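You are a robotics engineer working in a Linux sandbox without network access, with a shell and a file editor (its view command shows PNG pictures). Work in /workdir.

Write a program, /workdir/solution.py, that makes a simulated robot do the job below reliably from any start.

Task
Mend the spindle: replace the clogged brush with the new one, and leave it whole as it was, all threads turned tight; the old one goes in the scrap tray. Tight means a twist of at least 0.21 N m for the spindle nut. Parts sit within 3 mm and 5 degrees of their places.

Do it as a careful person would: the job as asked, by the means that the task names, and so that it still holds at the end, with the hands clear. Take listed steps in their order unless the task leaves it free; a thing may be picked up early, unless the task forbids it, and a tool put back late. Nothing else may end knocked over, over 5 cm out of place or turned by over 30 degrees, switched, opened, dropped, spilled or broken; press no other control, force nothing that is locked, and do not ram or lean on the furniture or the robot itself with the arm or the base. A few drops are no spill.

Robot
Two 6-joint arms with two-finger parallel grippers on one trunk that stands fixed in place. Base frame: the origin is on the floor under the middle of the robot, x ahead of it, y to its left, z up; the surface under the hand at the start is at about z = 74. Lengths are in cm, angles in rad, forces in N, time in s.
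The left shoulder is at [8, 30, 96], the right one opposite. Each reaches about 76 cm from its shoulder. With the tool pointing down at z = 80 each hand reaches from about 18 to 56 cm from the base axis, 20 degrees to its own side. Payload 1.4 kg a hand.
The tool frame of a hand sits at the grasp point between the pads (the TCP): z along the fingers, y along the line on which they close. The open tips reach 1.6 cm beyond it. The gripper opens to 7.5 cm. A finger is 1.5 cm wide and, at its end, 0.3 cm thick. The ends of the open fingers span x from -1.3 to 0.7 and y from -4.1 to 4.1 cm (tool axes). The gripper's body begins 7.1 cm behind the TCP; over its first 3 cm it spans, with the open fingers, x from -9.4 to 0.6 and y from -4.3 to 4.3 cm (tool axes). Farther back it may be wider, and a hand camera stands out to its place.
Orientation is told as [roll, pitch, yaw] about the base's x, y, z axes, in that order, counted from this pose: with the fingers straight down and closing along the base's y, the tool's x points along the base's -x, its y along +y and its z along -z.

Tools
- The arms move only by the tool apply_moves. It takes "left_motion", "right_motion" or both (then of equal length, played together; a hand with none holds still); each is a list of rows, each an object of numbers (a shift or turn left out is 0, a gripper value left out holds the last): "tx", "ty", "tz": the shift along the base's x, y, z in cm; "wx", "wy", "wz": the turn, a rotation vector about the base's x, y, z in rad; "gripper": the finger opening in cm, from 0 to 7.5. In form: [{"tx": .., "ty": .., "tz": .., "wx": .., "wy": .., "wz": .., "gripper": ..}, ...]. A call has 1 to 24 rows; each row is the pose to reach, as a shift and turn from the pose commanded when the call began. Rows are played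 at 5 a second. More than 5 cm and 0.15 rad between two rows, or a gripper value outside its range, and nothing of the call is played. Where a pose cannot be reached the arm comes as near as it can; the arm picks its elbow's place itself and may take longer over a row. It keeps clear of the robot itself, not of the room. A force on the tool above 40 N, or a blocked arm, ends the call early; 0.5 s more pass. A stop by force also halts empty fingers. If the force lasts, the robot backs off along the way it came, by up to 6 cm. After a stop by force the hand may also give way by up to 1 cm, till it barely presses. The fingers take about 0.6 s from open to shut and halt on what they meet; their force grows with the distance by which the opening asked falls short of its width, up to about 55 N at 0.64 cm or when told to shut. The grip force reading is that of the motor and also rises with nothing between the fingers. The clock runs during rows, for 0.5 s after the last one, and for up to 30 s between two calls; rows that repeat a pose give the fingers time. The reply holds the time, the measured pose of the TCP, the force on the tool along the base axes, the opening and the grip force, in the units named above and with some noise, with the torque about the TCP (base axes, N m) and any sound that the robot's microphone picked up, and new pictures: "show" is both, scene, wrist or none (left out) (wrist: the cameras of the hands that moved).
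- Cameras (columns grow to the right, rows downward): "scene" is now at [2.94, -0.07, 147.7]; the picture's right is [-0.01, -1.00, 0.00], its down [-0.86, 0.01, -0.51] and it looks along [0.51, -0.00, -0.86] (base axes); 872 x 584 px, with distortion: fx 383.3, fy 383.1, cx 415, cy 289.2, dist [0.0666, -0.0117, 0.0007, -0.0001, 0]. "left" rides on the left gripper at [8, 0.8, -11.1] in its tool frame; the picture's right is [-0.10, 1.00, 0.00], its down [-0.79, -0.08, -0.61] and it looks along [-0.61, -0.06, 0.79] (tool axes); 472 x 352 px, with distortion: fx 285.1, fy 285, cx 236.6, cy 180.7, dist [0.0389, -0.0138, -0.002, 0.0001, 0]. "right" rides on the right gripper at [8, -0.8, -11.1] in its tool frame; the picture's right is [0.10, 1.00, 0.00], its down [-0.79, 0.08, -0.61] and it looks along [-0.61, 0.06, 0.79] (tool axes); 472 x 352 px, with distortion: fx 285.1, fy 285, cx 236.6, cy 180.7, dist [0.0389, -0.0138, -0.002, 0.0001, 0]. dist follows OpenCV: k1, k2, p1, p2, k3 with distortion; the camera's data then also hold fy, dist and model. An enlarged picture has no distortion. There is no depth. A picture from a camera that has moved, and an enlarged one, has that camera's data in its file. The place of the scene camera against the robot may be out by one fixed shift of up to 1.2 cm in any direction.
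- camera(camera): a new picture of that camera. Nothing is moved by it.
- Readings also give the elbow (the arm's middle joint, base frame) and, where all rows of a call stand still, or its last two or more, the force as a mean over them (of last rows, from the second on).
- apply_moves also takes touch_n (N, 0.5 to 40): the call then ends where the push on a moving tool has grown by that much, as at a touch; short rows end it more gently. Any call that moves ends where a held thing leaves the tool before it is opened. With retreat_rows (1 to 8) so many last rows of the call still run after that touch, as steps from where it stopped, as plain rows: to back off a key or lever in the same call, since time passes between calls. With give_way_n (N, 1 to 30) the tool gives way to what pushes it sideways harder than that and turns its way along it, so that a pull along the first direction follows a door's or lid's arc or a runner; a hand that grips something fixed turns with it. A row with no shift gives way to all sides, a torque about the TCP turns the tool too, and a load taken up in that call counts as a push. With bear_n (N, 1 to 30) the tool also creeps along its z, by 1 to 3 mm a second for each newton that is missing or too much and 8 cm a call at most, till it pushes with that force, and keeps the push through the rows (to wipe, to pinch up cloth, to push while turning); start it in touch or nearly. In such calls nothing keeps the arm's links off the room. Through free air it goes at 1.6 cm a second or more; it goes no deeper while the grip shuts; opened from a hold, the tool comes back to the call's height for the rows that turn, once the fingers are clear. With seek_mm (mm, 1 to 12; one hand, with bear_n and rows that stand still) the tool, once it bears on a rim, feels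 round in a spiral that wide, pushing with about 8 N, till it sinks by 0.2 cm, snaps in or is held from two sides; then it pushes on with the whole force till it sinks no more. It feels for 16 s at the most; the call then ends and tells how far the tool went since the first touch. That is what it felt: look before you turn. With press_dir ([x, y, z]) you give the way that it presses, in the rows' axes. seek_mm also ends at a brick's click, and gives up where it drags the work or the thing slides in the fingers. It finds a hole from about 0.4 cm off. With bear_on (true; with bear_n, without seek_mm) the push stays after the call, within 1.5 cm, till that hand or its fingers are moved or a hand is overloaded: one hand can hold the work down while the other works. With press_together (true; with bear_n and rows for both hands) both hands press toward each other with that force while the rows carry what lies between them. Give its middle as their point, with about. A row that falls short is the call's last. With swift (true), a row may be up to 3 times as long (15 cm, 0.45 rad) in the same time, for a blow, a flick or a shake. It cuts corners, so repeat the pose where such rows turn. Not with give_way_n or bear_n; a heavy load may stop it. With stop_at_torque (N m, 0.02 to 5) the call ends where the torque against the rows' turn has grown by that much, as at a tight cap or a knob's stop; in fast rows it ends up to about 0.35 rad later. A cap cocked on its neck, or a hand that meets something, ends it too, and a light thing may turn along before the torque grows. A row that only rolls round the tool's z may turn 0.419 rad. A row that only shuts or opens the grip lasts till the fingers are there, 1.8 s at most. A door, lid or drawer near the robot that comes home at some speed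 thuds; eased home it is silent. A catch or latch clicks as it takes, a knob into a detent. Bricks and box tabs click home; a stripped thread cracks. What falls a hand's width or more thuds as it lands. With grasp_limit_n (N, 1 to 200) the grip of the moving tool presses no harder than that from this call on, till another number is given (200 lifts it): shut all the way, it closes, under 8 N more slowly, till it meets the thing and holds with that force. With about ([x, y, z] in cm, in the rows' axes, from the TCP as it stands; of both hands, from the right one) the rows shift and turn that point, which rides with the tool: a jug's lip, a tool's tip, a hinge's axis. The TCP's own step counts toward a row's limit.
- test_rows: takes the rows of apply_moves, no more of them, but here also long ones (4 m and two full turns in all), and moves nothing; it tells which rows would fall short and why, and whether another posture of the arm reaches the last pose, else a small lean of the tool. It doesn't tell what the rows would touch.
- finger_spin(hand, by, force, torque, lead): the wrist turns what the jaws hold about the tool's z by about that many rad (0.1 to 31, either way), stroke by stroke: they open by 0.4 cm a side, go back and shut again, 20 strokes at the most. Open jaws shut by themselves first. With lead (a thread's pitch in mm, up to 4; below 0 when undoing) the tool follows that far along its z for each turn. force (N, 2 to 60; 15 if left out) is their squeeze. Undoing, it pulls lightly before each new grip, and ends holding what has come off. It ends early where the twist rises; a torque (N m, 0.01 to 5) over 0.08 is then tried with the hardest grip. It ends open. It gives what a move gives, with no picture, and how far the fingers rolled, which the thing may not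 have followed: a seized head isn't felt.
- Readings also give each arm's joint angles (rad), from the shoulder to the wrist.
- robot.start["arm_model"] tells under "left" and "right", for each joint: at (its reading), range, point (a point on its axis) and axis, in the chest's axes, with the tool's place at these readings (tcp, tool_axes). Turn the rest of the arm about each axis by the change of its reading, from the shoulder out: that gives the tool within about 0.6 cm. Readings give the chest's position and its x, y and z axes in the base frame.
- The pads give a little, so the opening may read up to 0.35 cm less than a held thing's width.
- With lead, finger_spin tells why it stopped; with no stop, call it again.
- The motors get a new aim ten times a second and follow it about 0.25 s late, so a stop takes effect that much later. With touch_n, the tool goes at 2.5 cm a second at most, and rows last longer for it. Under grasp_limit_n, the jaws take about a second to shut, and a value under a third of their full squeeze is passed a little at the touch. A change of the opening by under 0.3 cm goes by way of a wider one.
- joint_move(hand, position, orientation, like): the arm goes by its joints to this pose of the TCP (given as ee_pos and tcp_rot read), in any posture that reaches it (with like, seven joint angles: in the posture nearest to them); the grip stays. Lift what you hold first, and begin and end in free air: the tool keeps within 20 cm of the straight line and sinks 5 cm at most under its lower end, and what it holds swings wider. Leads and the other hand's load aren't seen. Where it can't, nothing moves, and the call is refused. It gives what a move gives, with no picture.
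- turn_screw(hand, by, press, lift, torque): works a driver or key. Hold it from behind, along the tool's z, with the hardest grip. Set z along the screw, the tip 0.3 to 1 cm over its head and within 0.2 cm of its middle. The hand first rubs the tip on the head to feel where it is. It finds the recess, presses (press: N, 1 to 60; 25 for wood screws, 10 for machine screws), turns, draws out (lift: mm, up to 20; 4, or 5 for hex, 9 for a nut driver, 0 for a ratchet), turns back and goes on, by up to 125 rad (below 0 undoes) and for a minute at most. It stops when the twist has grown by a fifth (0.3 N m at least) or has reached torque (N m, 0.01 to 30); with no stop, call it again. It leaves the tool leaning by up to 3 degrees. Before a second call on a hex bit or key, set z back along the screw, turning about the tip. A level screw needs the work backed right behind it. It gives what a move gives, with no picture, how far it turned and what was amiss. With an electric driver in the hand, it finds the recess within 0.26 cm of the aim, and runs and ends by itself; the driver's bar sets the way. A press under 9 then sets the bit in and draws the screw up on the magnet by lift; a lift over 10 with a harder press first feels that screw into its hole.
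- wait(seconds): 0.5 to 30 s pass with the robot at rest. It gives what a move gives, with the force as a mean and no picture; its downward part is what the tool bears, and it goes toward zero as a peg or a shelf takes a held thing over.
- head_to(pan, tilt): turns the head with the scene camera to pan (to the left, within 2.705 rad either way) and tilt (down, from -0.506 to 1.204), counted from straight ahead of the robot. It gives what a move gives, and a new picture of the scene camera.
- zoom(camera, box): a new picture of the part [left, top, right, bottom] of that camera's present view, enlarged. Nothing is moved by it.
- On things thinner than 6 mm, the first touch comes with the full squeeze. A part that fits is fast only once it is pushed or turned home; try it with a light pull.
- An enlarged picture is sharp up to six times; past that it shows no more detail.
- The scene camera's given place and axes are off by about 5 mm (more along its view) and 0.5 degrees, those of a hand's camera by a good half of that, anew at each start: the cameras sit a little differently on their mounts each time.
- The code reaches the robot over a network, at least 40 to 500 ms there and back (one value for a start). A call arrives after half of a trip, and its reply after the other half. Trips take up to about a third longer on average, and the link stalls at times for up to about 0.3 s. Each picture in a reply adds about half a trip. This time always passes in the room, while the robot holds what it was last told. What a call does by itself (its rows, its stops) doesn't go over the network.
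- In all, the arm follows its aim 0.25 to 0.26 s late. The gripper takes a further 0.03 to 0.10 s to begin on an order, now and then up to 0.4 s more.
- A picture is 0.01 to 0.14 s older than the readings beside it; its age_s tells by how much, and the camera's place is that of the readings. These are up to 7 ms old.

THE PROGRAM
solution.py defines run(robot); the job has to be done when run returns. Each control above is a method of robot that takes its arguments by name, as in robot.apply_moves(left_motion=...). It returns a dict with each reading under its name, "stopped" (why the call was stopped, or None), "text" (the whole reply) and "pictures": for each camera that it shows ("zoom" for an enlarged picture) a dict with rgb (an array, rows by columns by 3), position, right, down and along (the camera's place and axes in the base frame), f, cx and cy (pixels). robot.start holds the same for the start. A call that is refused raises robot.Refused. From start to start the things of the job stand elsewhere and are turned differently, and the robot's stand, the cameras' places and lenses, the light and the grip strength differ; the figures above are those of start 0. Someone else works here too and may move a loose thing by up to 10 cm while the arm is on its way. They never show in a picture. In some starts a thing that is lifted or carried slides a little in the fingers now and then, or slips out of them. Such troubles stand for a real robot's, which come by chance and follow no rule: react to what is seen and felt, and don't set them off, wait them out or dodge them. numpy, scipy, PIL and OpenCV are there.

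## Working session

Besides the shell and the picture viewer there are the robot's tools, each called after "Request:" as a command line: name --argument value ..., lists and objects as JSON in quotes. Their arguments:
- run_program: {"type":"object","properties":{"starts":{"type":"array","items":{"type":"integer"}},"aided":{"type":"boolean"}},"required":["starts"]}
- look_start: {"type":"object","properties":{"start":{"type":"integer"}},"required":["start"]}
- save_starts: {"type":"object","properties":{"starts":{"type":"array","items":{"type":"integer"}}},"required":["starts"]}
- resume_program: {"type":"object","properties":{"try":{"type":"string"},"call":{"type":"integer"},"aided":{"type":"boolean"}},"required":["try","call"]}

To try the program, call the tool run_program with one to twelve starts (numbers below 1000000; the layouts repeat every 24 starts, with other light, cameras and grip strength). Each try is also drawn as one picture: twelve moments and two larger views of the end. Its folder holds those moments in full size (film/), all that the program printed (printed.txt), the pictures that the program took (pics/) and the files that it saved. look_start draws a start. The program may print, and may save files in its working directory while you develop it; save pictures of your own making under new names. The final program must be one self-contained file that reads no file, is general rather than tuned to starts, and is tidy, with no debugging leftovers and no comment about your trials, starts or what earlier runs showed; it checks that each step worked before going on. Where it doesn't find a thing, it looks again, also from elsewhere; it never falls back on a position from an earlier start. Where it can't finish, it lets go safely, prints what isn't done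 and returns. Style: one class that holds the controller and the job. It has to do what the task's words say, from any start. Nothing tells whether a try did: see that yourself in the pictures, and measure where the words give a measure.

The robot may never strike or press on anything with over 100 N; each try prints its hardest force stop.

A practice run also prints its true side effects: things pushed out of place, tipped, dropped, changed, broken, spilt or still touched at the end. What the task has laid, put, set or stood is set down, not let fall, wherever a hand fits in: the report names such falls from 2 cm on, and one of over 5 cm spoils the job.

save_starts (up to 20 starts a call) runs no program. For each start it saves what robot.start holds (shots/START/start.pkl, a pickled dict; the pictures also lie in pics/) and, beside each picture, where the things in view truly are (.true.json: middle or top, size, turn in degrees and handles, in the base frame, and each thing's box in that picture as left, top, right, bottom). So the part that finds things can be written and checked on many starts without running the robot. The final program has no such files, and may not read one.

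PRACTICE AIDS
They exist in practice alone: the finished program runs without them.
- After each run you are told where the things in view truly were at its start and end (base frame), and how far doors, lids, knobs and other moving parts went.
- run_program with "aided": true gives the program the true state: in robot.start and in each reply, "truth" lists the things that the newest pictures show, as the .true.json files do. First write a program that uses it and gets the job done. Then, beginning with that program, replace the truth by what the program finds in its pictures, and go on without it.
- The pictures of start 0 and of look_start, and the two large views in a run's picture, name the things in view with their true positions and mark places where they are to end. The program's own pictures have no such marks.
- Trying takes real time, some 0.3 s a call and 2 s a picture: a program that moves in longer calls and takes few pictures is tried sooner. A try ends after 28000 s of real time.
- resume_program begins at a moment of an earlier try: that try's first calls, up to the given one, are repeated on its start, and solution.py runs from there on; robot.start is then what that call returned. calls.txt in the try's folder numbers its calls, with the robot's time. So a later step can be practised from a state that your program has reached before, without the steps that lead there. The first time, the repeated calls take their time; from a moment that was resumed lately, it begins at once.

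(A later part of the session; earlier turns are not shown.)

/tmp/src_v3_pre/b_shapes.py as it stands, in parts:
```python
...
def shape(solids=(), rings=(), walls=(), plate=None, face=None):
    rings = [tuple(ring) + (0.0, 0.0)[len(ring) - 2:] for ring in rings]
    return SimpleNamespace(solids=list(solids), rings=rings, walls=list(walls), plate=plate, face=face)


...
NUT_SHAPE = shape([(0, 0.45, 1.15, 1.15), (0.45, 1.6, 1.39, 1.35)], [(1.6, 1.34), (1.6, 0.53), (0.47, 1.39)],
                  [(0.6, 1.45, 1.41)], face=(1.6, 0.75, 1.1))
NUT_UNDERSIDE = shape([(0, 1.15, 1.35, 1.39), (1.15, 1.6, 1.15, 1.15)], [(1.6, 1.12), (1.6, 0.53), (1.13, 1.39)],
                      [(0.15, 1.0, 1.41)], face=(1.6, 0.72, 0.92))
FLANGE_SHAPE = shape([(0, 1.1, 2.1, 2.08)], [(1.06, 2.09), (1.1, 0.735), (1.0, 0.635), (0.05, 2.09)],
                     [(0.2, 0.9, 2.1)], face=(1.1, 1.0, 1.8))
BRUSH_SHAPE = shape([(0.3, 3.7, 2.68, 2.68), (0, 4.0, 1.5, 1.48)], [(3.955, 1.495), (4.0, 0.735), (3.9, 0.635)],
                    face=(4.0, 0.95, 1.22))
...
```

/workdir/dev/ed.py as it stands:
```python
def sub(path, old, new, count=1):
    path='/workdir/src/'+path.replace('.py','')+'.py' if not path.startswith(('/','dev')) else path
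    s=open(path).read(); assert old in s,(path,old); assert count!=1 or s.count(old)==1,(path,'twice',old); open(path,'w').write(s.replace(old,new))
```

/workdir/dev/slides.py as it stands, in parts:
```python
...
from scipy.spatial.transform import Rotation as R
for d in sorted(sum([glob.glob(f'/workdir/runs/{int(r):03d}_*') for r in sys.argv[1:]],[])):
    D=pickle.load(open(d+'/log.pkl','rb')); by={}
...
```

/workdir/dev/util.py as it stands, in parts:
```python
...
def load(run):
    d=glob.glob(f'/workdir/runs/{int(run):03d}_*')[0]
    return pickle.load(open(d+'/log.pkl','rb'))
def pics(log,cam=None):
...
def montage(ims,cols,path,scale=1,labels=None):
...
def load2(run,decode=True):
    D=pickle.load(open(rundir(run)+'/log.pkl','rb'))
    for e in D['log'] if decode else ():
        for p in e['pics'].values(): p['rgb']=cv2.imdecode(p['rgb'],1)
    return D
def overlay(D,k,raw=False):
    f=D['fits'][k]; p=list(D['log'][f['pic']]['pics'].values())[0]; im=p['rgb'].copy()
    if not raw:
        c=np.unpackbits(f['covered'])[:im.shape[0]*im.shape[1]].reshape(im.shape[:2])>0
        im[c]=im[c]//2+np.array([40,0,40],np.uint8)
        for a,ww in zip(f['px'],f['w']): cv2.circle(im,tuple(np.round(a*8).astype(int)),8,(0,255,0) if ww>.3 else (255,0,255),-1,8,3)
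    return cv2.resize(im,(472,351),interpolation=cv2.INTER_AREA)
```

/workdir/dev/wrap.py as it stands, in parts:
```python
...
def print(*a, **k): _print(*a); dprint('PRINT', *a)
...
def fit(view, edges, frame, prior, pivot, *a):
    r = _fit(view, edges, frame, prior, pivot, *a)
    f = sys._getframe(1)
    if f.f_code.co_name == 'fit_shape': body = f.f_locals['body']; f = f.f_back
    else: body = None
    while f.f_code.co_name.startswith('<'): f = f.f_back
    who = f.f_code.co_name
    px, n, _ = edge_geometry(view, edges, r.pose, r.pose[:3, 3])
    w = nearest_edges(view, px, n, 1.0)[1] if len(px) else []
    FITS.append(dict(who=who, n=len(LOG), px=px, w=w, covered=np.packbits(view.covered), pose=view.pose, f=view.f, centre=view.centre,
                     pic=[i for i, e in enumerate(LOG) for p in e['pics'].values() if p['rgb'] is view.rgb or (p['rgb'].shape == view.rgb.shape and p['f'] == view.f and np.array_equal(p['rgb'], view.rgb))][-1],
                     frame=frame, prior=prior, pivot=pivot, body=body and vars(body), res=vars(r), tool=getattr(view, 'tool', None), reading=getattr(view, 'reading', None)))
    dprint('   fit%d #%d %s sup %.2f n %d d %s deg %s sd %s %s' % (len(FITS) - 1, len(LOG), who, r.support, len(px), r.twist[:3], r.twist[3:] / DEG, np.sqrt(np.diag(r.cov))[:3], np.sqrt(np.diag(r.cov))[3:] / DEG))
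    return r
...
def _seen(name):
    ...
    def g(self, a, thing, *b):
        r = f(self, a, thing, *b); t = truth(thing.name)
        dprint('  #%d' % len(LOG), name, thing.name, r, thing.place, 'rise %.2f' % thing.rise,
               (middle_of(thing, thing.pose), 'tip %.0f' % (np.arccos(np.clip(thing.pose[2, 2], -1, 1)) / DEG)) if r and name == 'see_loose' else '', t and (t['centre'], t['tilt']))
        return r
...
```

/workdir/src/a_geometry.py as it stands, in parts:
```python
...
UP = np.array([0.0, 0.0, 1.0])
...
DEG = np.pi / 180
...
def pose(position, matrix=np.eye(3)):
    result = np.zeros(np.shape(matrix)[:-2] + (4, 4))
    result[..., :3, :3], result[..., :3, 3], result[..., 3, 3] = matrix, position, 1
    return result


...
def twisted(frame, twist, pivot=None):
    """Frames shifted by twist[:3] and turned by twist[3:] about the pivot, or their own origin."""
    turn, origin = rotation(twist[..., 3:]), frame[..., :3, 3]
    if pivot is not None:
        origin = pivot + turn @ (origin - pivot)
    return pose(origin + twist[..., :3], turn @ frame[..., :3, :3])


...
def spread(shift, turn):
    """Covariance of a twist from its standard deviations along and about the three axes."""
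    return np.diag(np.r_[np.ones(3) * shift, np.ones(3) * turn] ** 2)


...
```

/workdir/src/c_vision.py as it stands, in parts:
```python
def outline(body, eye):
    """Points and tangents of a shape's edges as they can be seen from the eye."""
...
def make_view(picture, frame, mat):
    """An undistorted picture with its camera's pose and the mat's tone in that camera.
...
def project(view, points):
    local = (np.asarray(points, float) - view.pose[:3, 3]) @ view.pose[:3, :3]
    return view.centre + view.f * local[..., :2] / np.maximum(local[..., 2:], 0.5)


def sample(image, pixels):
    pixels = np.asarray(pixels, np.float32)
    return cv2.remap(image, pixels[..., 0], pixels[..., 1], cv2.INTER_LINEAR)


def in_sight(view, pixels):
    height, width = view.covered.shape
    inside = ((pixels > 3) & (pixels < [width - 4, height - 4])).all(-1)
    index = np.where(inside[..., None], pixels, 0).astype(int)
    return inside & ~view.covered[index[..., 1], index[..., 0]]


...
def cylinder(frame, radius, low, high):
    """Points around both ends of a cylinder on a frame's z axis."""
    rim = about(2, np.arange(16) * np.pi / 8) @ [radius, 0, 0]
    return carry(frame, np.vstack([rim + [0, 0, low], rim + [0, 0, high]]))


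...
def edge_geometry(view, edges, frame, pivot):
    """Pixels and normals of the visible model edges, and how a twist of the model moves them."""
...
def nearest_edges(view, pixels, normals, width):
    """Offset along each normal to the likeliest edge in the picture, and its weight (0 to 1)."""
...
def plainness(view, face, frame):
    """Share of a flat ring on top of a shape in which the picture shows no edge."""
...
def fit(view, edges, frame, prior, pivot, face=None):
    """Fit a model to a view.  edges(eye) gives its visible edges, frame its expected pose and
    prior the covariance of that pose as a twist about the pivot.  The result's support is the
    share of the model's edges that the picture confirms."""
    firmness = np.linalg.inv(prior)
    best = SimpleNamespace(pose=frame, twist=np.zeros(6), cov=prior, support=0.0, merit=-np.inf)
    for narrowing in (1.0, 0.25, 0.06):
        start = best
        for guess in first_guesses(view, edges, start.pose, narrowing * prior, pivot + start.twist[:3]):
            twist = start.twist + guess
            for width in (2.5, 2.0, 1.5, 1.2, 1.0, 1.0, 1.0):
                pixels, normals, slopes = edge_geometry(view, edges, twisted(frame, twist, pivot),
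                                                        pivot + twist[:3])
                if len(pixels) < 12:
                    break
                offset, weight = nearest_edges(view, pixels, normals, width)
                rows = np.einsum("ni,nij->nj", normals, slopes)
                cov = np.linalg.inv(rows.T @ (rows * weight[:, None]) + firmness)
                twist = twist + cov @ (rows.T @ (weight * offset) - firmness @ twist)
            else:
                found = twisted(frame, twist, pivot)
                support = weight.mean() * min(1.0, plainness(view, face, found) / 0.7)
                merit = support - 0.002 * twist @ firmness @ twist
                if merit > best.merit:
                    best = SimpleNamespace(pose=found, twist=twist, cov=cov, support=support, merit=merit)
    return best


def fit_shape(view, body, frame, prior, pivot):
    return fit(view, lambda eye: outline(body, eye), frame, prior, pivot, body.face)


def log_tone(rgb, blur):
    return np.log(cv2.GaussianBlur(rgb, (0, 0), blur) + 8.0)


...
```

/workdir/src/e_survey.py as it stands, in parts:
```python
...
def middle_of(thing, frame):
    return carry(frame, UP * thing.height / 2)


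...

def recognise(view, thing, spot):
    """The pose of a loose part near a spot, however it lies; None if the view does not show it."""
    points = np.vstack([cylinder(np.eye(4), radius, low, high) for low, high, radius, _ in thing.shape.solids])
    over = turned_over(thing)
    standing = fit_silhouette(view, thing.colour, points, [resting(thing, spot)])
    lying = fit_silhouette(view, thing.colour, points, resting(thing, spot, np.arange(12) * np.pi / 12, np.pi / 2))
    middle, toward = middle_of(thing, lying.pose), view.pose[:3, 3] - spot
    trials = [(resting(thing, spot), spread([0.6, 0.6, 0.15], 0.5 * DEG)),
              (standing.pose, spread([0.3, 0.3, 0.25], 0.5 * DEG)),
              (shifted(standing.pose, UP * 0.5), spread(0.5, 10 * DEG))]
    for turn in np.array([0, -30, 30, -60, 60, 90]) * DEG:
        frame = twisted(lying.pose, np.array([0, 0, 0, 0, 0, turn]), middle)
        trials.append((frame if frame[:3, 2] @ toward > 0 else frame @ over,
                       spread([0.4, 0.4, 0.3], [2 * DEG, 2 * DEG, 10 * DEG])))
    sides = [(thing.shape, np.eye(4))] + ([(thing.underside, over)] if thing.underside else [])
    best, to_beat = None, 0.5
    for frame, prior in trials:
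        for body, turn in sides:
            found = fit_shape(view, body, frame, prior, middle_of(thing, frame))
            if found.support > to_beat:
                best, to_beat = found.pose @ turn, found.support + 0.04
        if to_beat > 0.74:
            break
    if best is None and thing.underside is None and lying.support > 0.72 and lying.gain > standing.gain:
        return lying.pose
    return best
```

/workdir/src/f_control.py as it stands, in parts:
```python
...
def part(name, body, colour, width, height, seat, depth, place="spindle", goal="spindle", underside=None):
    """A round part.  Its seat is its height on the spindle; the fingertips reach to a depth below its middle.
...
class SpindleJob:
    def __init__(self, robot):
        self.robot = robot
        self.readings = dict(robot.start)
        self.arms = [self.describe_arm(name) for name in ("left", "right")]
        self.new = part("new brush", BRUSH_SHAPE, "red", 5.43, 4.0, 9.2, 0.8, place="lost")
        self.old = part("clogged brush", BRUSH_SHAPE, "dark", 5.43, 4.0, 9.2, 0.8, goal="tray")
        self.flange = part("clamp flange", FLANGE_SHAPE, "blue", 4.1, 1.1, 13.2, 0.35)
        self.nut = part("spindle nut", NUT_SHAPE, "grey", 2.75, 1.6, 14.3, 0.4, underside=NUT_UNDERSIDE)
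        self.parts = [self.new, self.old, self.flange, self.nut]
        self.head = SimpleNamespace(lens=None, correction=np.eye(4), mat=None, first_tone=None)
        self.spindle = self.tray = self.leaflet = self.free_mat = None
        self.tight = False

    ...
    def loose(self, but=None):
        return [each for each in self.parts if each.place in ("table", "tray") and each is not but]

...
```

View /workdir/view/a.png

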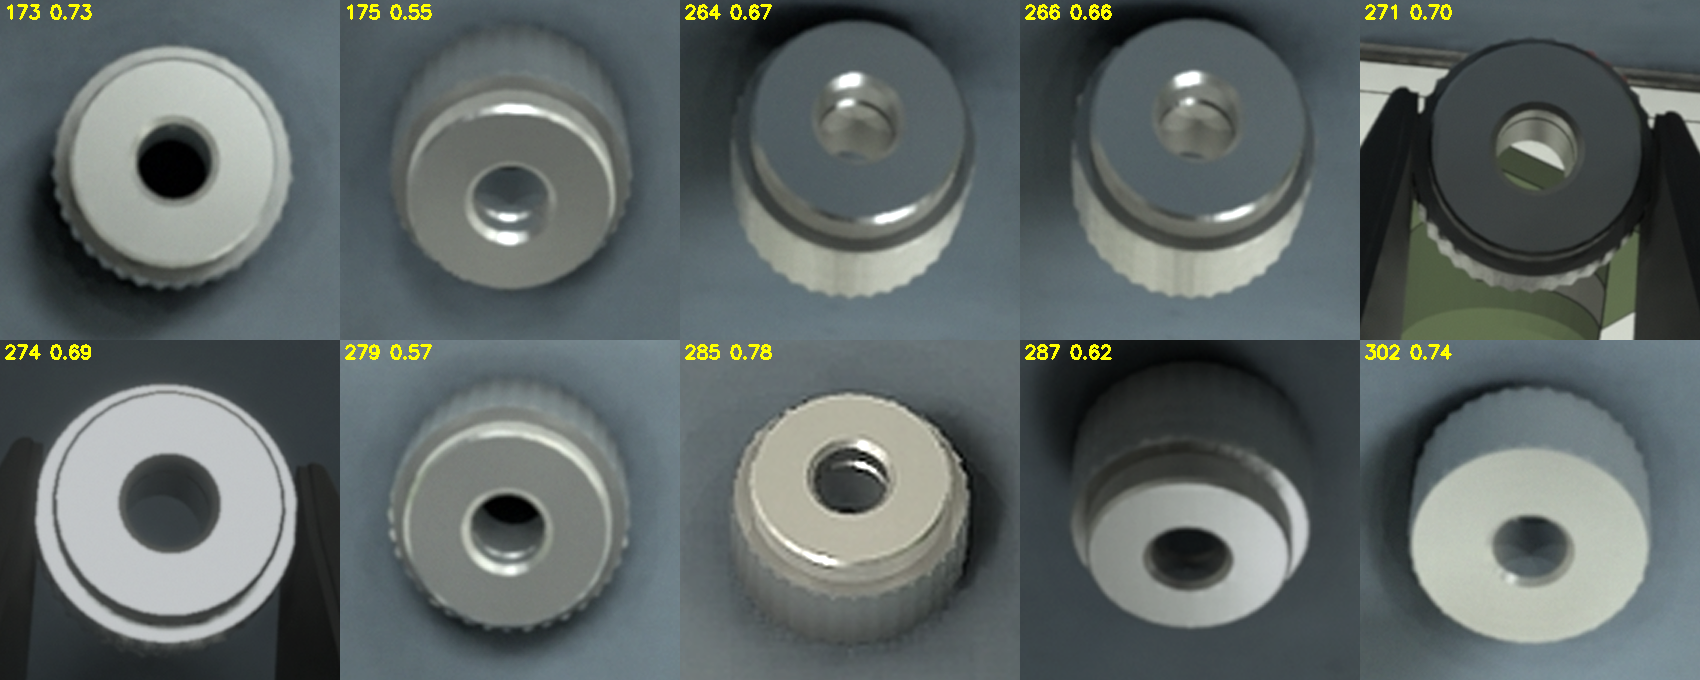

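```bash
cd /workdir && sed -i "s/frame=frame, prior=prior, pivot=pivot,/frame=frame, prior=prior, pivot=pivot, mat=view.mat,/" dev/wrap.py && cat > dev/mkset.py <<'E'
# collect every recognise() call with its truth -> /tmp/loose.pkl
from util import *
import os
S=[]
for d in sorted(sum([glob.glob(f'/workdir/runs/{int(r):03d}_*') for r in sys.argv[1:]],[])):
    D=pickle.load(open(d+'/log.pkl','rb')); L=D['log']; done=set()
    lines=[l.split() for l in open(d+'/dev.txt') if ' see_loose ' in l]
    names={int(l[0][1:]):(l[2]+' '+l[3],l[4]) for l in lines}
    for f in D['fits']:
        if f['who']!='recognise' or f['n'] in done: continue
        done.add(f['n']); e=L[f['pic']]; p=list(e['pics'].values())[0]; name,res=names[f['n']]
        t=e['truth']; t=t['things'] if isinstance(t,dict) else t; t=[x for x in t if x['name']==name]
        S.append(dict(tag=os.path.basename(d).replace('_start',':')+'#%d'%f['n'],name=name,res=res,cam=e['kw']['camera'],pic=p,pose=f['pose'],covered=f['covered'],spot=f['frame'][:3,3],truth=t[0] if t else None,mat=f.get('mat')))
pickle.dump(S,open('/tmp/loose.pkl','wb')); print(len(S))
E
python dev/mkset.py 16 17 18; cat > dev/ls.py <<'E'
from util import *
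exec(''.join(open(p).read() for p in sorted(glob.glob('/workdir/src/[a-f]_*.py'))))
S=pickle.load(open('/tmp/loose.pkl','rb'))
def V(s):
    p=dict(s['pic']); p['rgb']=cv2.imdecode(p['rgb'],1); mat=s['mat']
    if mat is None:
        t=log_tone(p['rgb'],1.5).reshape(-1,3); w=t[:,0]-t[:,2]; mat=np.median(t[(w<np.percentile(w,30)+.05)&(w>np.percentile(w,15)-.05)],0)
    v=make_view(p,s['pose'],mat); v.covered=np.unpackbits(s['covered'])[:v.covered.size].reshape(v.covered.shape)>0; return v
def near(s): return s['truth'] is not None and np.linalg.norm(np.array(s['truth']['centre'][:2])-s['spot'][:2])<2.5 and s['truth']['centre'][2]<78
def P(n): return dict([(x.name,x) for x in (part("new brush", BRUSH_SHAPE, "red", 5.43, 4.0, 9.2, 0.8),part("clogged brush", BRUSH_SHAPE, "dark", 5.43, 4.0, 9.2, 0.8),part("clamp flange", FLANGE_SHAPE, "blue", 4.1, 1.1, 13.2, 0.35),part("spindle nut", NUT_SHAPE, "grey", 2.75, 1.6, 14.3, 0.4, underside=NUT_UNDERSIDE))])[n]
E
cat > dev/cal_u.py <<'E'
from ls import *
import collections
print(collections.Counter((s['name'],s['truth']['tilt']//45*45 if near(s) else 'absent',s['res']) for s in S))
U=[s for s in S if s['name']=='spindle nut' and near(s) and s['truth']['tilt']>170]
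U=[U[0]]+U[2:6]+U[-3:]; print([s['tag'] for s in U])
Vs=[V(s) for s in U]
def body(p):
    rc,zs,rs,rb,rf,rw=p
    return shape([(0,zs,rf,rs),(zs,1.6,1.2,1.19)],[(1.6,rc),(1.6,rb),(zs,rs),(0.03,rf)],[(0.15,1.0,rw)],face=(1.6,.72,.92))
p=np.array([1.18,1.17,1.38,.53,1.38,1.41])
F=[]
for s,v in zip(U,Vs):
    fr=pose(s['spot']); F.append(fit_shape(v,body(p),fr,spread([.6,.6,.15],.5*DEG),middle_of(P('spindle nut'),fr)).pose)
def sc(p):
    out=[]
    for v,fr in zip(Vs,F):
        b=body(p); tw=np.zeros(6); firm=np.linalg.inv(spread([.3,.3,.2],.7*DEG)); pv=fr[:3,3]+UP*.8
        for w in (2,1.5,1,1,1):
            px,n,sl=edge_geometry(v,lambda e:outline(b,e),twisted(fr,tw,pv),pv+tw[:3]); o,wt=nearest_edges(v,px,n,w); r=np.einsum('ni,nij->nj',n,sl)
            tw=tw+np.linalg.solve(r.T@(r*wt[:,None])+firm,r.T@(wt*o)-firm@tw)
        out.append(wt.mean())
    return np.array(out)
for step in (.03,.03,.015,.015,.01):
    for k in range(6):
        p=max((p+np.eye(6)[k]*step*d*(2 if k==1 else 1) for d in (-1,0,1)),key=lambda q:sc(q).mean())
    print(p,sc(p))
E
python dev/cal_u.py
```

```text
564
Counter({('clogged brush', 0, 'True'): 100, ('new brush', 0, 'True'): 86, ('spindle nut', 0, 'True'): 83, ('clamp flange', 0, 'True'): 82, ('clogged brush', 'absent', 'False'): 78, ('spindle nut', 'absent', 'False'): 56, ('spindle nut', 180, 'True'): 44, ('spindle nut', 'absent', 'True'): 14, ('spindle nut', 90, 'True'): 6, ('new brush', 180, 'True'): 4, ('clogged brush', 'absent', 'True'): 4, ('clamp flange', 'absent', 'False'): 3, ('new brush', 'absent', 'False'): 2, ('spindle nut', 0, 'False'): 1, ('clamp flange', 'absent', 'True'): 1})
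['018:27#91', '018:27#173', '018:27#175', '018:27#177', '018:27#179', '018:27#279', '018:27#285', '018:27#287']
[1.15 1.23 1.38 0.5  1.38 1.41] [0.657 0.722 0.546 0.738 0.541 0.55  0.736 0.751]
[1.15 1.17 1.38 0.5  1.38 1.38] [0.685 0.752 0.518 0.766 0.527 0.521 0.766 0.733]
[1.15  1.2   1.365 0.515 1.38  1.395] [0.673 0.753 0.549 0.763 0.548 0.559 0.746 0.749]
[1.15  1.2   1.365 0.5   1.38  1.395] [0.674 0.746 0.554 0.758 0.558 0.56  0.747 0.762]
[1.15  1.2   1.375 0.5   1.38  1.395] [0.685 0.74  0.549 0.766 0.556 0.551 0.764 0.764]
```

```bash
cd /workdir && python - <<'E'
import sys; sys.path.insert(0,'dev')
from ed import sub
sub('b_shapes','''NUT_SHAPE = shape([(0, 0.45, 1.15, 1.15), (0.45, 1.6, 1.39, 1.35)],''','''NUT_SHAPE = shape([(0, 0.45, 1.18, 1.2), (0.45, 1.6, 1.39, 1.35)],''')
sub('b_shapes','''NUT_UNDERSIDE = shape([(0, 1.15, 1.35, 1.39), (1.15, 1.6, 1.15, 1.15)], [(1.6, 1.12), (1.6, 0.53), (1.13, 1.39)],
                      [(0.15, 1.0, 1.41)], face=(1.6, 0.72, 0.92))''','''NUT_UNDERSIDE = shape([(0, 1.2, 1.38, 1.38), (1.2, 1.6, 1.19, 1.16)],
                      [(1.6, 1.15), (1.6, 0.5), (1.2, 1.375), (0.03, 1.38)], [(0.15, 1.0, 1.4)], face=(1.6, 0.72, 0.92))''')
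E
cat > dev/sides.py <<'E'
from ls import *
import ls
_fs=fit_shape; R=[]
def fs(view,body,*a):
    r=_fs(view,body,*a); R.append((body is NUT_UNDERSIDE,r.support)); return r
ls.fit_shape=fs
N=[s for s in S if s['name']=='spindle nut' and (near(s) or s['res']=='True')]
k=int(sys.argv[1]); seen=set(); out=[]
N=[s for s in N if not (s['tag'].startswith('018:27') and 181<int(s['tag'].split('#')[1])<250)]
for s in N[k::2]:
    R.clear(); th=P(s['name']); v=V(s); r=recognise(v,th,s['spot'])
    true='absent' if not near(s) else s['truth']['tilt']
    tip=None if r is None else round(np.arccos(np.clip(r[2,2],-1,1))/DEG)
    top=max(x for u,x in R if not u); und=max(x for u,x in R if u)
    facing=None if r is None else ('top' if r[:3,2]@(v.pose[:3,3]-s['spot'])>0 else 'collar')
    print(true,s['tag'],s['cam'],'tip',tip,facing,'top %.2f und %.2f diff %.2f'%(top,und,top-und),flush=True)
E
(python dev/sides.py 0 > /tmp/s0 & python dev/sides.py 1 > /tmp/s1; wait); cat /tmp/s0 /tmp/s1 | grep -v "^0 " | sort; echo; cat /tmp/s0 /tmp/s1 | grep "^0 " | sort -k12 -n | head -8;  cat /tmp/s0 /tmp/s1 | grep "^0 " | sort -k8 -n | head -5
```

```text
180 018:27#153 scene tip 179 collar top 0.57 und 0.66 diff -0.09
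180 018:27#173 right tip 178 collar top 0.63 und 0.70 diff -0.07
180 018:27#175 right tip 180 collar top 0.48 und 0.56 diff -0.09
180 018:27#177 right tip 179 collar top 0.57 und 0.75 diff -0.17
180 018:27#179 right tip 180 collar top 0.49 und 0.56 diff -0.07
180 018:27#181 right tip 179 collar top 0.68 und 0.75 diff -0.07
180 018:27#251 right tip 180 collar top 0.48 und 0.57 diff -0.09
180 018:27#253 right tip 179 collar top 0.58 und 0.74 diff -0.16
180 018:27#279 right tip 180 collar top 0.48 und 0.56 diff -0.08
180 018:27#285 scene tip 179 collar top 0.54 und 0.75 diff -0.20
180 018:27#287 right tip 180 collar top 0.34 und 0.76 diff -0.41
180 018:27#91 scene tip 179 collar top 0.60 und 0.68 diff -0.09
90 018:24#174 scene tip 91 top top 0.77 und 0.48 diff 0.28
90 018:24#178 scene tip 91 top top 0.56 und 0.49 diff 0.07
90 018:24#182 scene tip 91 top top 0.76 und 0.47 diff 0.29
90 018:24#91 scene tip 91 top top 0.77 und 0.48 diff 0.29
90 018:27#264 right tip 89 top top 0.67 und 0.44 diff 0.23
90 018:27#266 right tip 86 top top 0.51 und 0.43 diff 0.08
absent 016:7#193 scene tip None None top 0.45 und 0.32 diff 0.13
absent 018:22#103 right tip None None top 0.27 und 0.24 diff 0.03
absent 018:22#182 scene tip None None top 0.27 und 0.23 diff 0.04
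absent 018:22#218 right tip 88 collar top 0.52 und 0.25 diff 0.26
absent 018:22#248 right tip 38 collar top 0.51 und 0.38 diff 0.13
absent 018:22#263 right tip None None top 0.23 und 0.37 diff -0.14
absent 018:22#282 right tip None None top 0.06 und 0.04 diff 0.01
absent 018:22#303 right tip None None top 0.16 und 0.13 diff 0.03
absent 018:27#300 right tip 1 top top 0.56 und 0.46 diff 0.10
absent 018:30#191 left tip None None top 0.31 und 0.21 diff 0.10
absent 018:30#216 left tip None None top 0.09 und 0.08 diff 0.01
absent 018:30#231 left tip None None top 0.13 und 0.07 diff 0.06
absent 018:30#246 left tip None None top 0.15 und 0.11 diff 0.04
absent 018:30#261 left tip None None top 0.15 und 0.09 diff 0.06

0 016:7#187 left tip 89 collar top 0.46 und 0.51 diff -0.05
0 016:7#218 left tip None None top 0.46 und 0.39 diff 0.07
0 017:1#130 scene tip 0 top top 0.75 und 0.62 diff 0.13
0 017:13#122 scene tip 0 top top 0.80 und 0.64 diff 0.16
0 018:23#141 scene tip 0 top top 0.78 und 0.62 diff 0.17
0 018:26#156 scene tip 0 top top 0.80 und 0.64 diff 0.17
0 018:26#95 scene tip 0 top top 0.80 und 0.64 diff 0.17
0 016:13#128 scene tip 0 top top 0.82 und 0.64 diff 0.18
0 016:7#187 left tip 89 collar top 0.46 und 0.51 diff -0.05
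0 016:7#218 left tip None None top 0.46 und 0.39 diff 0.07
0 018:15#182 right tip 0 top top 0.56 und 0.35 diff 0.22
0 018:15#180 scene tip 0 top top 0.58 und 0.28 diff 0.31
0 017:17#166 left tip 0 top top 0.70 und 0.49 diff 0.21
```

```bash
cd /workdir && cat > dev/sides2.py <<'E'
from ls import *
import ls
_fs=fit_shape; R=[]
def fs(view,body,*a):
    r=_fs(view,body,*a); R.append((body,r)); return r
ls.fit_shape=fs; ims=[]; lab=[]
def draw(v,body,P):
    c=(P@[0,0,.8,1])[:3]; u=project(v,c); s=v.f/np.linalg.norm(c-v.pose[:3,3]); k=70/s
    M=np.array([[k,0,150-k*u[0]],[0,k,150-k*u[1]]]); im=cv2.warpAffine(v.rgb,M,(300,300),flags=cv2.INTER_CUBIC); im=np.clip(im*(200/np.percentile(im,99)),0,255).astype(np.uint8)
    px,n,_=edge_geometry(v,lambda e:outline(body,e),P,c); w=nearest_edges(v,px,n,1.)[1]
    for a,ww in zip(px@M[:,:2].T+M[:,2],w): cv2.circle(im,tuple(np.round(a*8).astype(int)),12,(0,255,0) if ww>.3 else (255,0,255),-1,8,3)
    return im
for tag in sys.argv[1:]:
    s=[s for s in S if s['tag']==tag][0]; v=V(s); R.clear(); th=P(s['name']); recognise(v,th,s['spot'])
    t=max((r for b,r in R if b is NUT_SHAPE),key=lambda r:r.support); u=max((r for b,r in R if b is not NUT_SHAPE),key=lambda r:r.support)
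    b=max(t,u,key=lambda r:r.support)
    u2=_fs(v,NUT_UNDERSIDE if b is t else NUT_SHAPE,b.pose,spread(.3,4*DEG),middle_of(th,b.pose))
    for body,r,l in((NUT_SHAPE,t,'top'),(NUT_UNDERSIDE,u,'und'),(NUT_UNDERSIDE if b is t else NUT_SHAPE,u2,'other')):
        ims.append(draw(v,body,r.pose)); lab.append('%s %s %.2f'%(tag[4:],l,r.support))
montage(ims,6,'/workdir/view/a.png',labels=lab)
E
python dev/sides2.py 018:27#264 018:27#266 018:24#174 018:27#175 018:27#181 018:27#300
```

```text
(no output)
```

View /workdir/view/a.png

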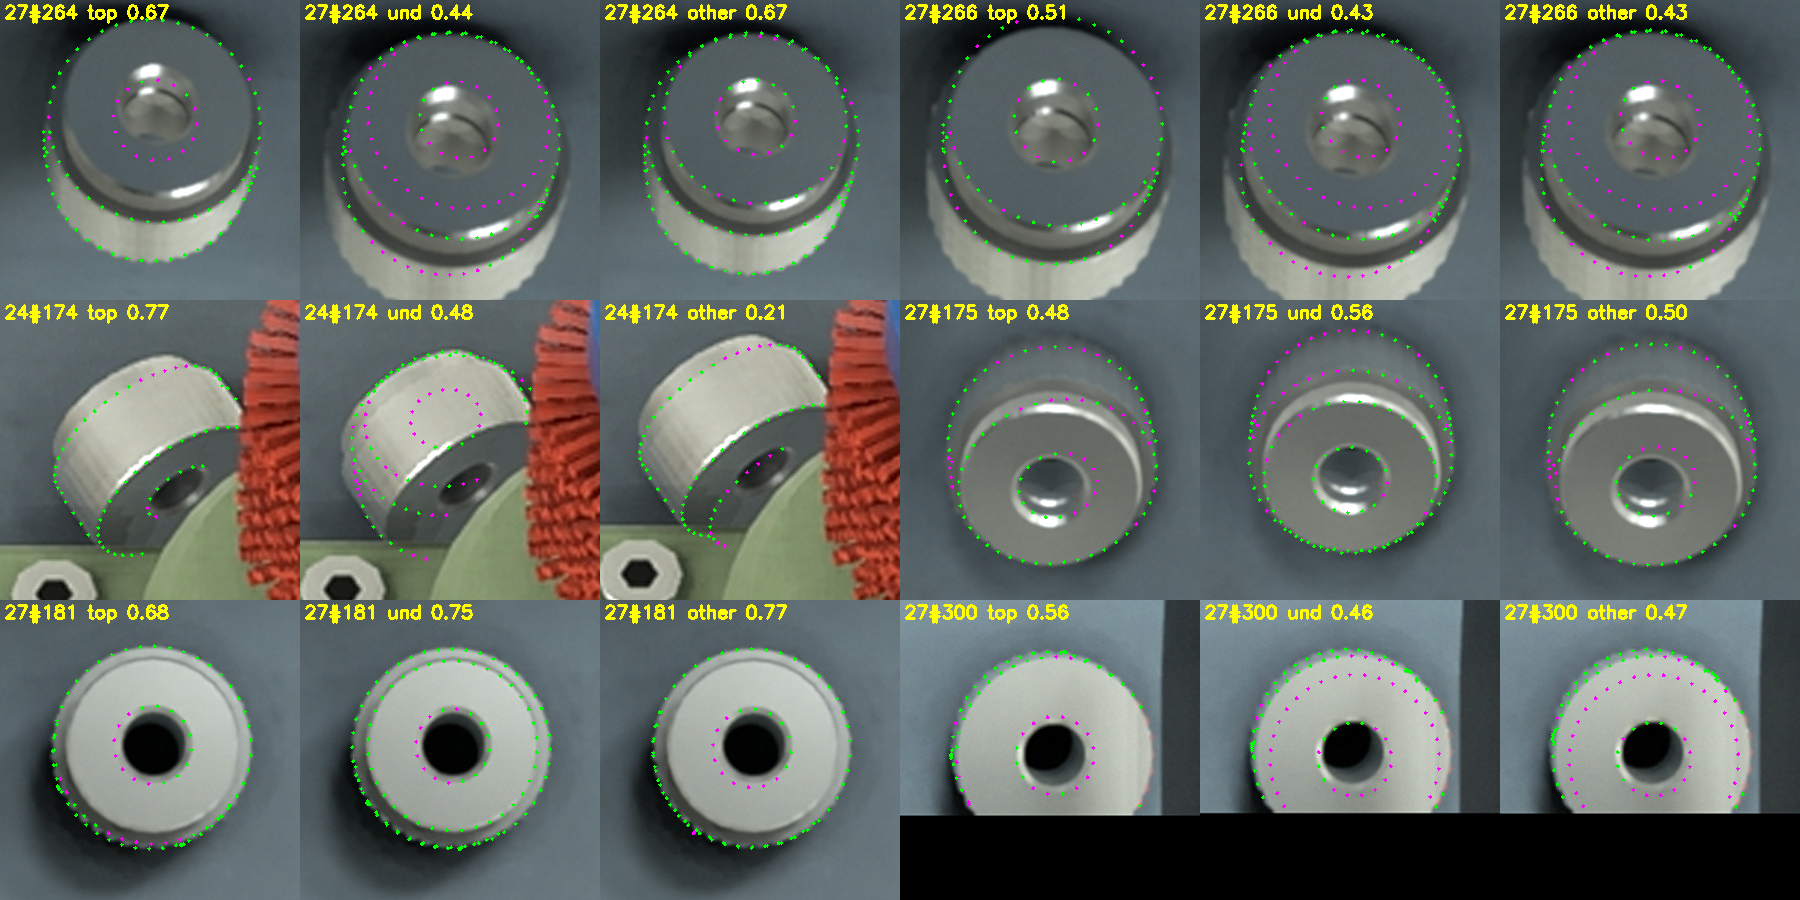

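```bash
cd /workdir && cat > dev/sides3.py <<'E'
from ls import *
import ls
_fs=fit_shape; R=[]
def fs(view,body,*a):
    r=_fs(view,body,*a); R.append((body,r)); return r
ls.fit_shape=fs
N=[s for s in S if s['name']=='spindle nut' and (near(s) or s['tag']=='018:27#300')]
N=[s for s in N if not (s['tag'].startswith('018:27') and 181<int(s['tag'].split('#')[1])<250)]
def ridged(view,frame,outer,k):
    px=project(view,np.array([cylinder(frame,r,1.6,1.6)[:16] for r in np.arange(.72,outer,.04)]))
    ok=in_sight(view,px).all(0); t=sample(view.tone,px)
    step=np.linalg.norm(t[2:]-t[:-2],axis=2).max(0)
    return (step[ok]>k*view.faint).mean() if ok.any() else -1
for s in N[int(sys.argv[1])::2]:
    R.clear(); th=P(s['name']); v=V(s); recognise(v,th,s['spot'])
    t=max((r for b,r in R if b is NUT_SHAPE),key=lambda r:r.support)
    side='collar' if s['truth']['tilt']>170 or s['tag'] in('018:27#264','018:27#266') else 'top'
    print(side,s['tag'],s['cam'],'%.2f'%t.support,*['%.2f'%ridged(v,t.pose,o,k) for o in(1.17,1.21,1.25) for k in (1,1.6)],flush=True)
E
(python dev/sides3.py 0 > /tmp/s0 & python dev/sides3.py 1 > /tmp/s1; wait); cat /tmp/s0 /tmp/s1 | grep "^collar" | sort; echo; cat /tmp/s0 /tmp/s1 | grep "^top" | sort -k7 -n -r | head -12
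```

```text
collar 018:27#153 scene 0.57 0.31 0.31 0.50 0.50 0.62 0.56
collar 018:27#173 right 0.63 0.94 0.94 1.00 1.00 1.00 1.00
collar 018:27#175 right 0.48 0.50 0.44 0.50 0.44 0.62 0.50
collar 018:27#177 right 0.57 1.00 1.00 1.00 1.00 1.00 1.00
collar 018:27#179 right 0.49 0.62 0.56 0.69 0.62 0.75 0.75
collar 018:27#181 right 0.68 0.94 0.88 1.00 1.00 1.00 1.00
collar 018:27#251 right 0.48 0.62 0.62 0.75 0.69 0.81 0.69
collar 018:27#253 right 0.58 1.00 0.94 1.00 1.00 1.00 1.00
collar 018:27#264 right 0.67 0.69 0.62 0.81 0.75 0.94 0.81
collar 018:27#266 right 0.51 0.19 0.19 0.31 0.31 0.38 0.31
collar 018:27#279 right 0.48 0.69 0.69 0.94 0.75 1.00 1.00
collar 018:27#285 scene 0.54 0.75 0.75 0.88 0.88 0.94 0.88
collar 018:27#287 right 0.34 0.88 0.88 0.94 0.94 1.00 1.00
collar 018:27#91 scene 0.60 0.31 0.19 0.56 0.50 0.75 0.69

top 016:7#218 left 0.46 0.64 0.55 0.64 0.55 0.64 0.55
top 018:24#91 scene 0.77 0.25 0.12 0.50 0.12 0.75 0.38
top 018:24#178 scene 0.56 0.38 0.00 0.50 0.00 0.62 0.12
top 018:24#174 scene 0.77 0.25 0.12 0.50 0.12 0.75 0.38
top 016:7#187 left 0.46 0.50 0.38 0.50 0.38 0.50 0.38
top 016:7#168 scene 0.76 0.43 0.36 0.43 0.36 0.43 0.36
top 018:24#182 scene 0.76 0.25 0.12 0.38 0.12 0.62 0.38
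top 016:7#216 left 0.79 0.31 0.31 0.38 0.31 0.38 0.31
top 016:7#124 scene 0.79 0.25 0.25 0.31 0.25 0.31 0.25
top 016:7#88 scene 0.79 0.25 0.25 0.25 0.25 0.25 0.25
top 018:27#300 right 0.56 0.08 0.00 0.17 0.00 0.17 0.00
top 018:30#90 right 0.74 0.00 0.00 0.00 0.00 0.00 0.00
```

```bash
cd /workdir && grep "see_loose clogged brush True" runs/018_start28/dev.txt | cut -c1-90 | head -4; python - <<'E'
import sys; sys.path.insert(0,'dev')
from util import *
ims=[];lab=[]
for run,ns in (('18:22',(103,182,218,248,263,282)),('18:30',(191,216,231)),('18:28',(176,))):
    D=load2(run)
    for n in ns:
        K=[k for k,f in enumerate(D['fits']) if f['n']==n]; k=max(K,key=lambda k:D['fits'][k]['res']['support'])
        ims.append(overlay(D,k)); lab.append('%s#%d %.2f'%(run,n,D['fits'][k]['res']['support']))
montage(ims,5,'view/a.png',scale=.75,labels=lab)
E
```

```text
  #176 see_loose clogged brush True table rise 0.00 (array([ 32.15, -45.27,  76.72]), 'tip
  #197 see_loose clogged brush True table rise 0.00 (array([ 17.6 , -37.03,  76.7 ]), 'tip
  #263 see_loose clogged brush True table rise 0.00 (array([37.61, 32.3 , 76.72]), 'tip 90
  #341 see_loose clogged brush True table rise 0.00 (array([19.21, 29.26, 76.72]), 'tip 90
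```

View /workdir/view/a.png

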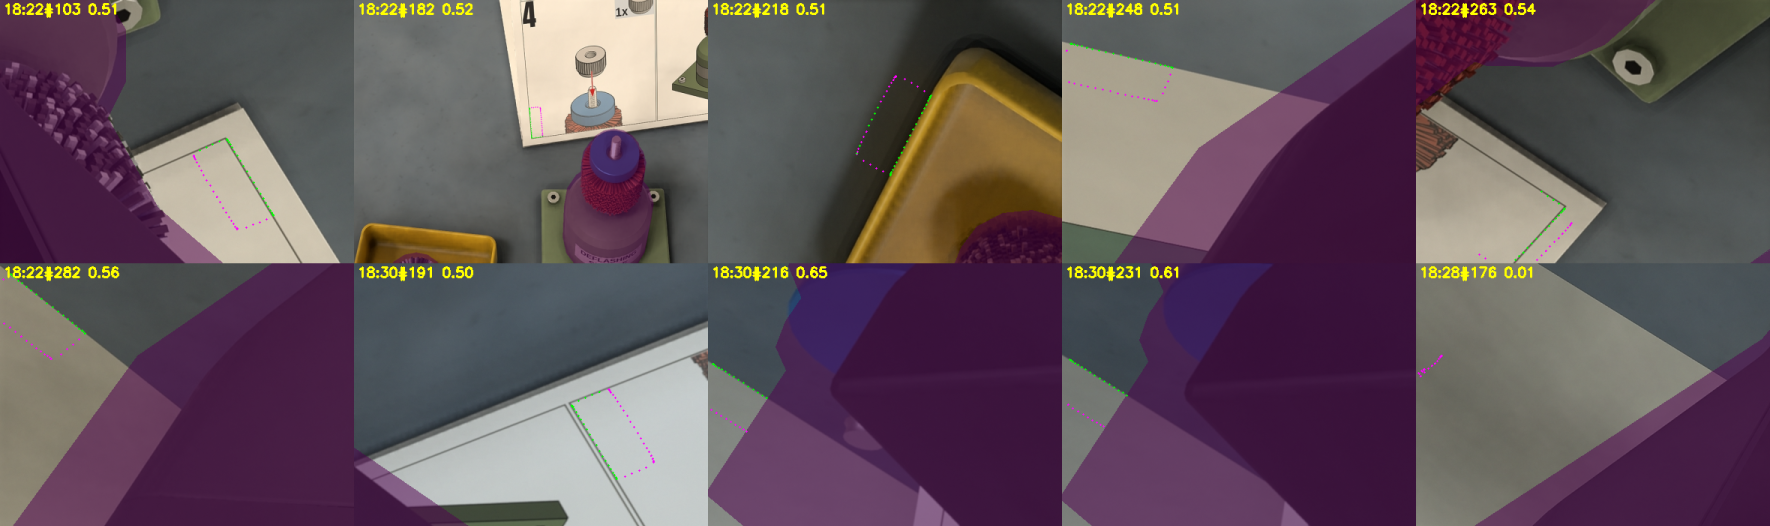

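```bash
cd /workdir && cat > dev/plain.py <<'E'
from util import *
import collections
exec(''.join(open(p).read() for p in sorted(glob.glob('/workdir/src/[a-f]_*.py'))))
def newp(view,face,frame):
    z,inner,outer=face
    px=project(view,[cylinder(frame,r,z,z)[:16] for r in np.linspace(inner,outer,7)]); px=px[:,in_sight(view,px).all(0)]
    if px.size==0: return 0.
    around=[sample(view.tone,px+s) for s in ((1.5,0),(0,1.5),(-1.5,0),(0,-1.5))]
    return float((np.linalg.norm(np.ptp(around,axis=0),axis=-1).max(0)<1.6*view.faint).mean())
R=collections.defaultdict(list)
for d in sorted(glob.glob('/workdir/runs/01[78]_*')):
    D=pickle.load(open(d+'/log.pkl','rb')); by={}
    for f in D['fits']:
        if f['body'] and f['body']['face'] and f['res']['support']>.5 and f['res']['support']>by.get(f['n'],(0,0))[0]: by[f['n']]=(f['res']['support'],f)
    for n,(sup,f) in by.items():
        if d.endswith('018_start27') and 90<n<300 and f['body']['face'][0]==1.6: continue
        if abs(f['res']['pose'][2,2])<.9: continue
        p=dict(list(D['log'][f['pic']]['pics'].values())[0]); p['rgb']=cv2.imdecode(p['rgb'],1); v=make_view(p,f['pose'],None)
        v.covered=np.unpackbits(f['covered'])[:v.covered.size].reshape(v.covered.shape)>0; face=f['body']['face']; P=f['res']['pose']
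        R[f['who'],face[0]].append([plainness(v,face,P),newp(v,face,P)]+([newp(v,(1.6,.75,o),P) for o in(1.15,1.2)] if face[0]==1.6 else []))
for k,v in sorted(R.items()): print(k,len(v),'min',np.min(v,0),'p5',np.percentile(v,5,axis=0),'med',np.median(v,0))
E
python dev/plain.py
```

```text
('inspect_grip', 1.1) 116 min [0.867 0.733] p5 [0.905 0.8  ] med [0.967 0.929]
('inspect_grip', 1.6) 114 min [0.812 0.625 0.5   0.5  ] p5 [0.839 0.667 0.667 0.714] med [0.938 0.871 0.786 0.769]
('inspect_grip', 4.0) 143 min [0.875 0.812] p5 [1. 1.] med [1. 1.]
('recognise', 1.1) 61 min [1. 1.] p5 [1. 1.] med [1. 1.]
('recognise', 1.6) 59 min [1. 1. 1. 1.] p5 [1. 1. 1. 1.] med [1. 1. 1. 1.]
('recognise', 4.0) 136 min [0.969 0.938] p5 [1. 1.] med [1. 1.]
('see_on_shaft', 1.1) 47 min [0.75  0.562] p5 [0.781 0.562] med [0.844 0.625]
('see_on_shaft', 1.6) 144 min [0.938 0.812 0.75  0.5  ] p5 [1.    1.    0.875 0.572] med [1.    1.    1.    0.875]
('see_on_shaft', 4.0) 49 min [0.562 0.25 ] p5 [0.637 0.338] med [0.719 0.5  ]
```

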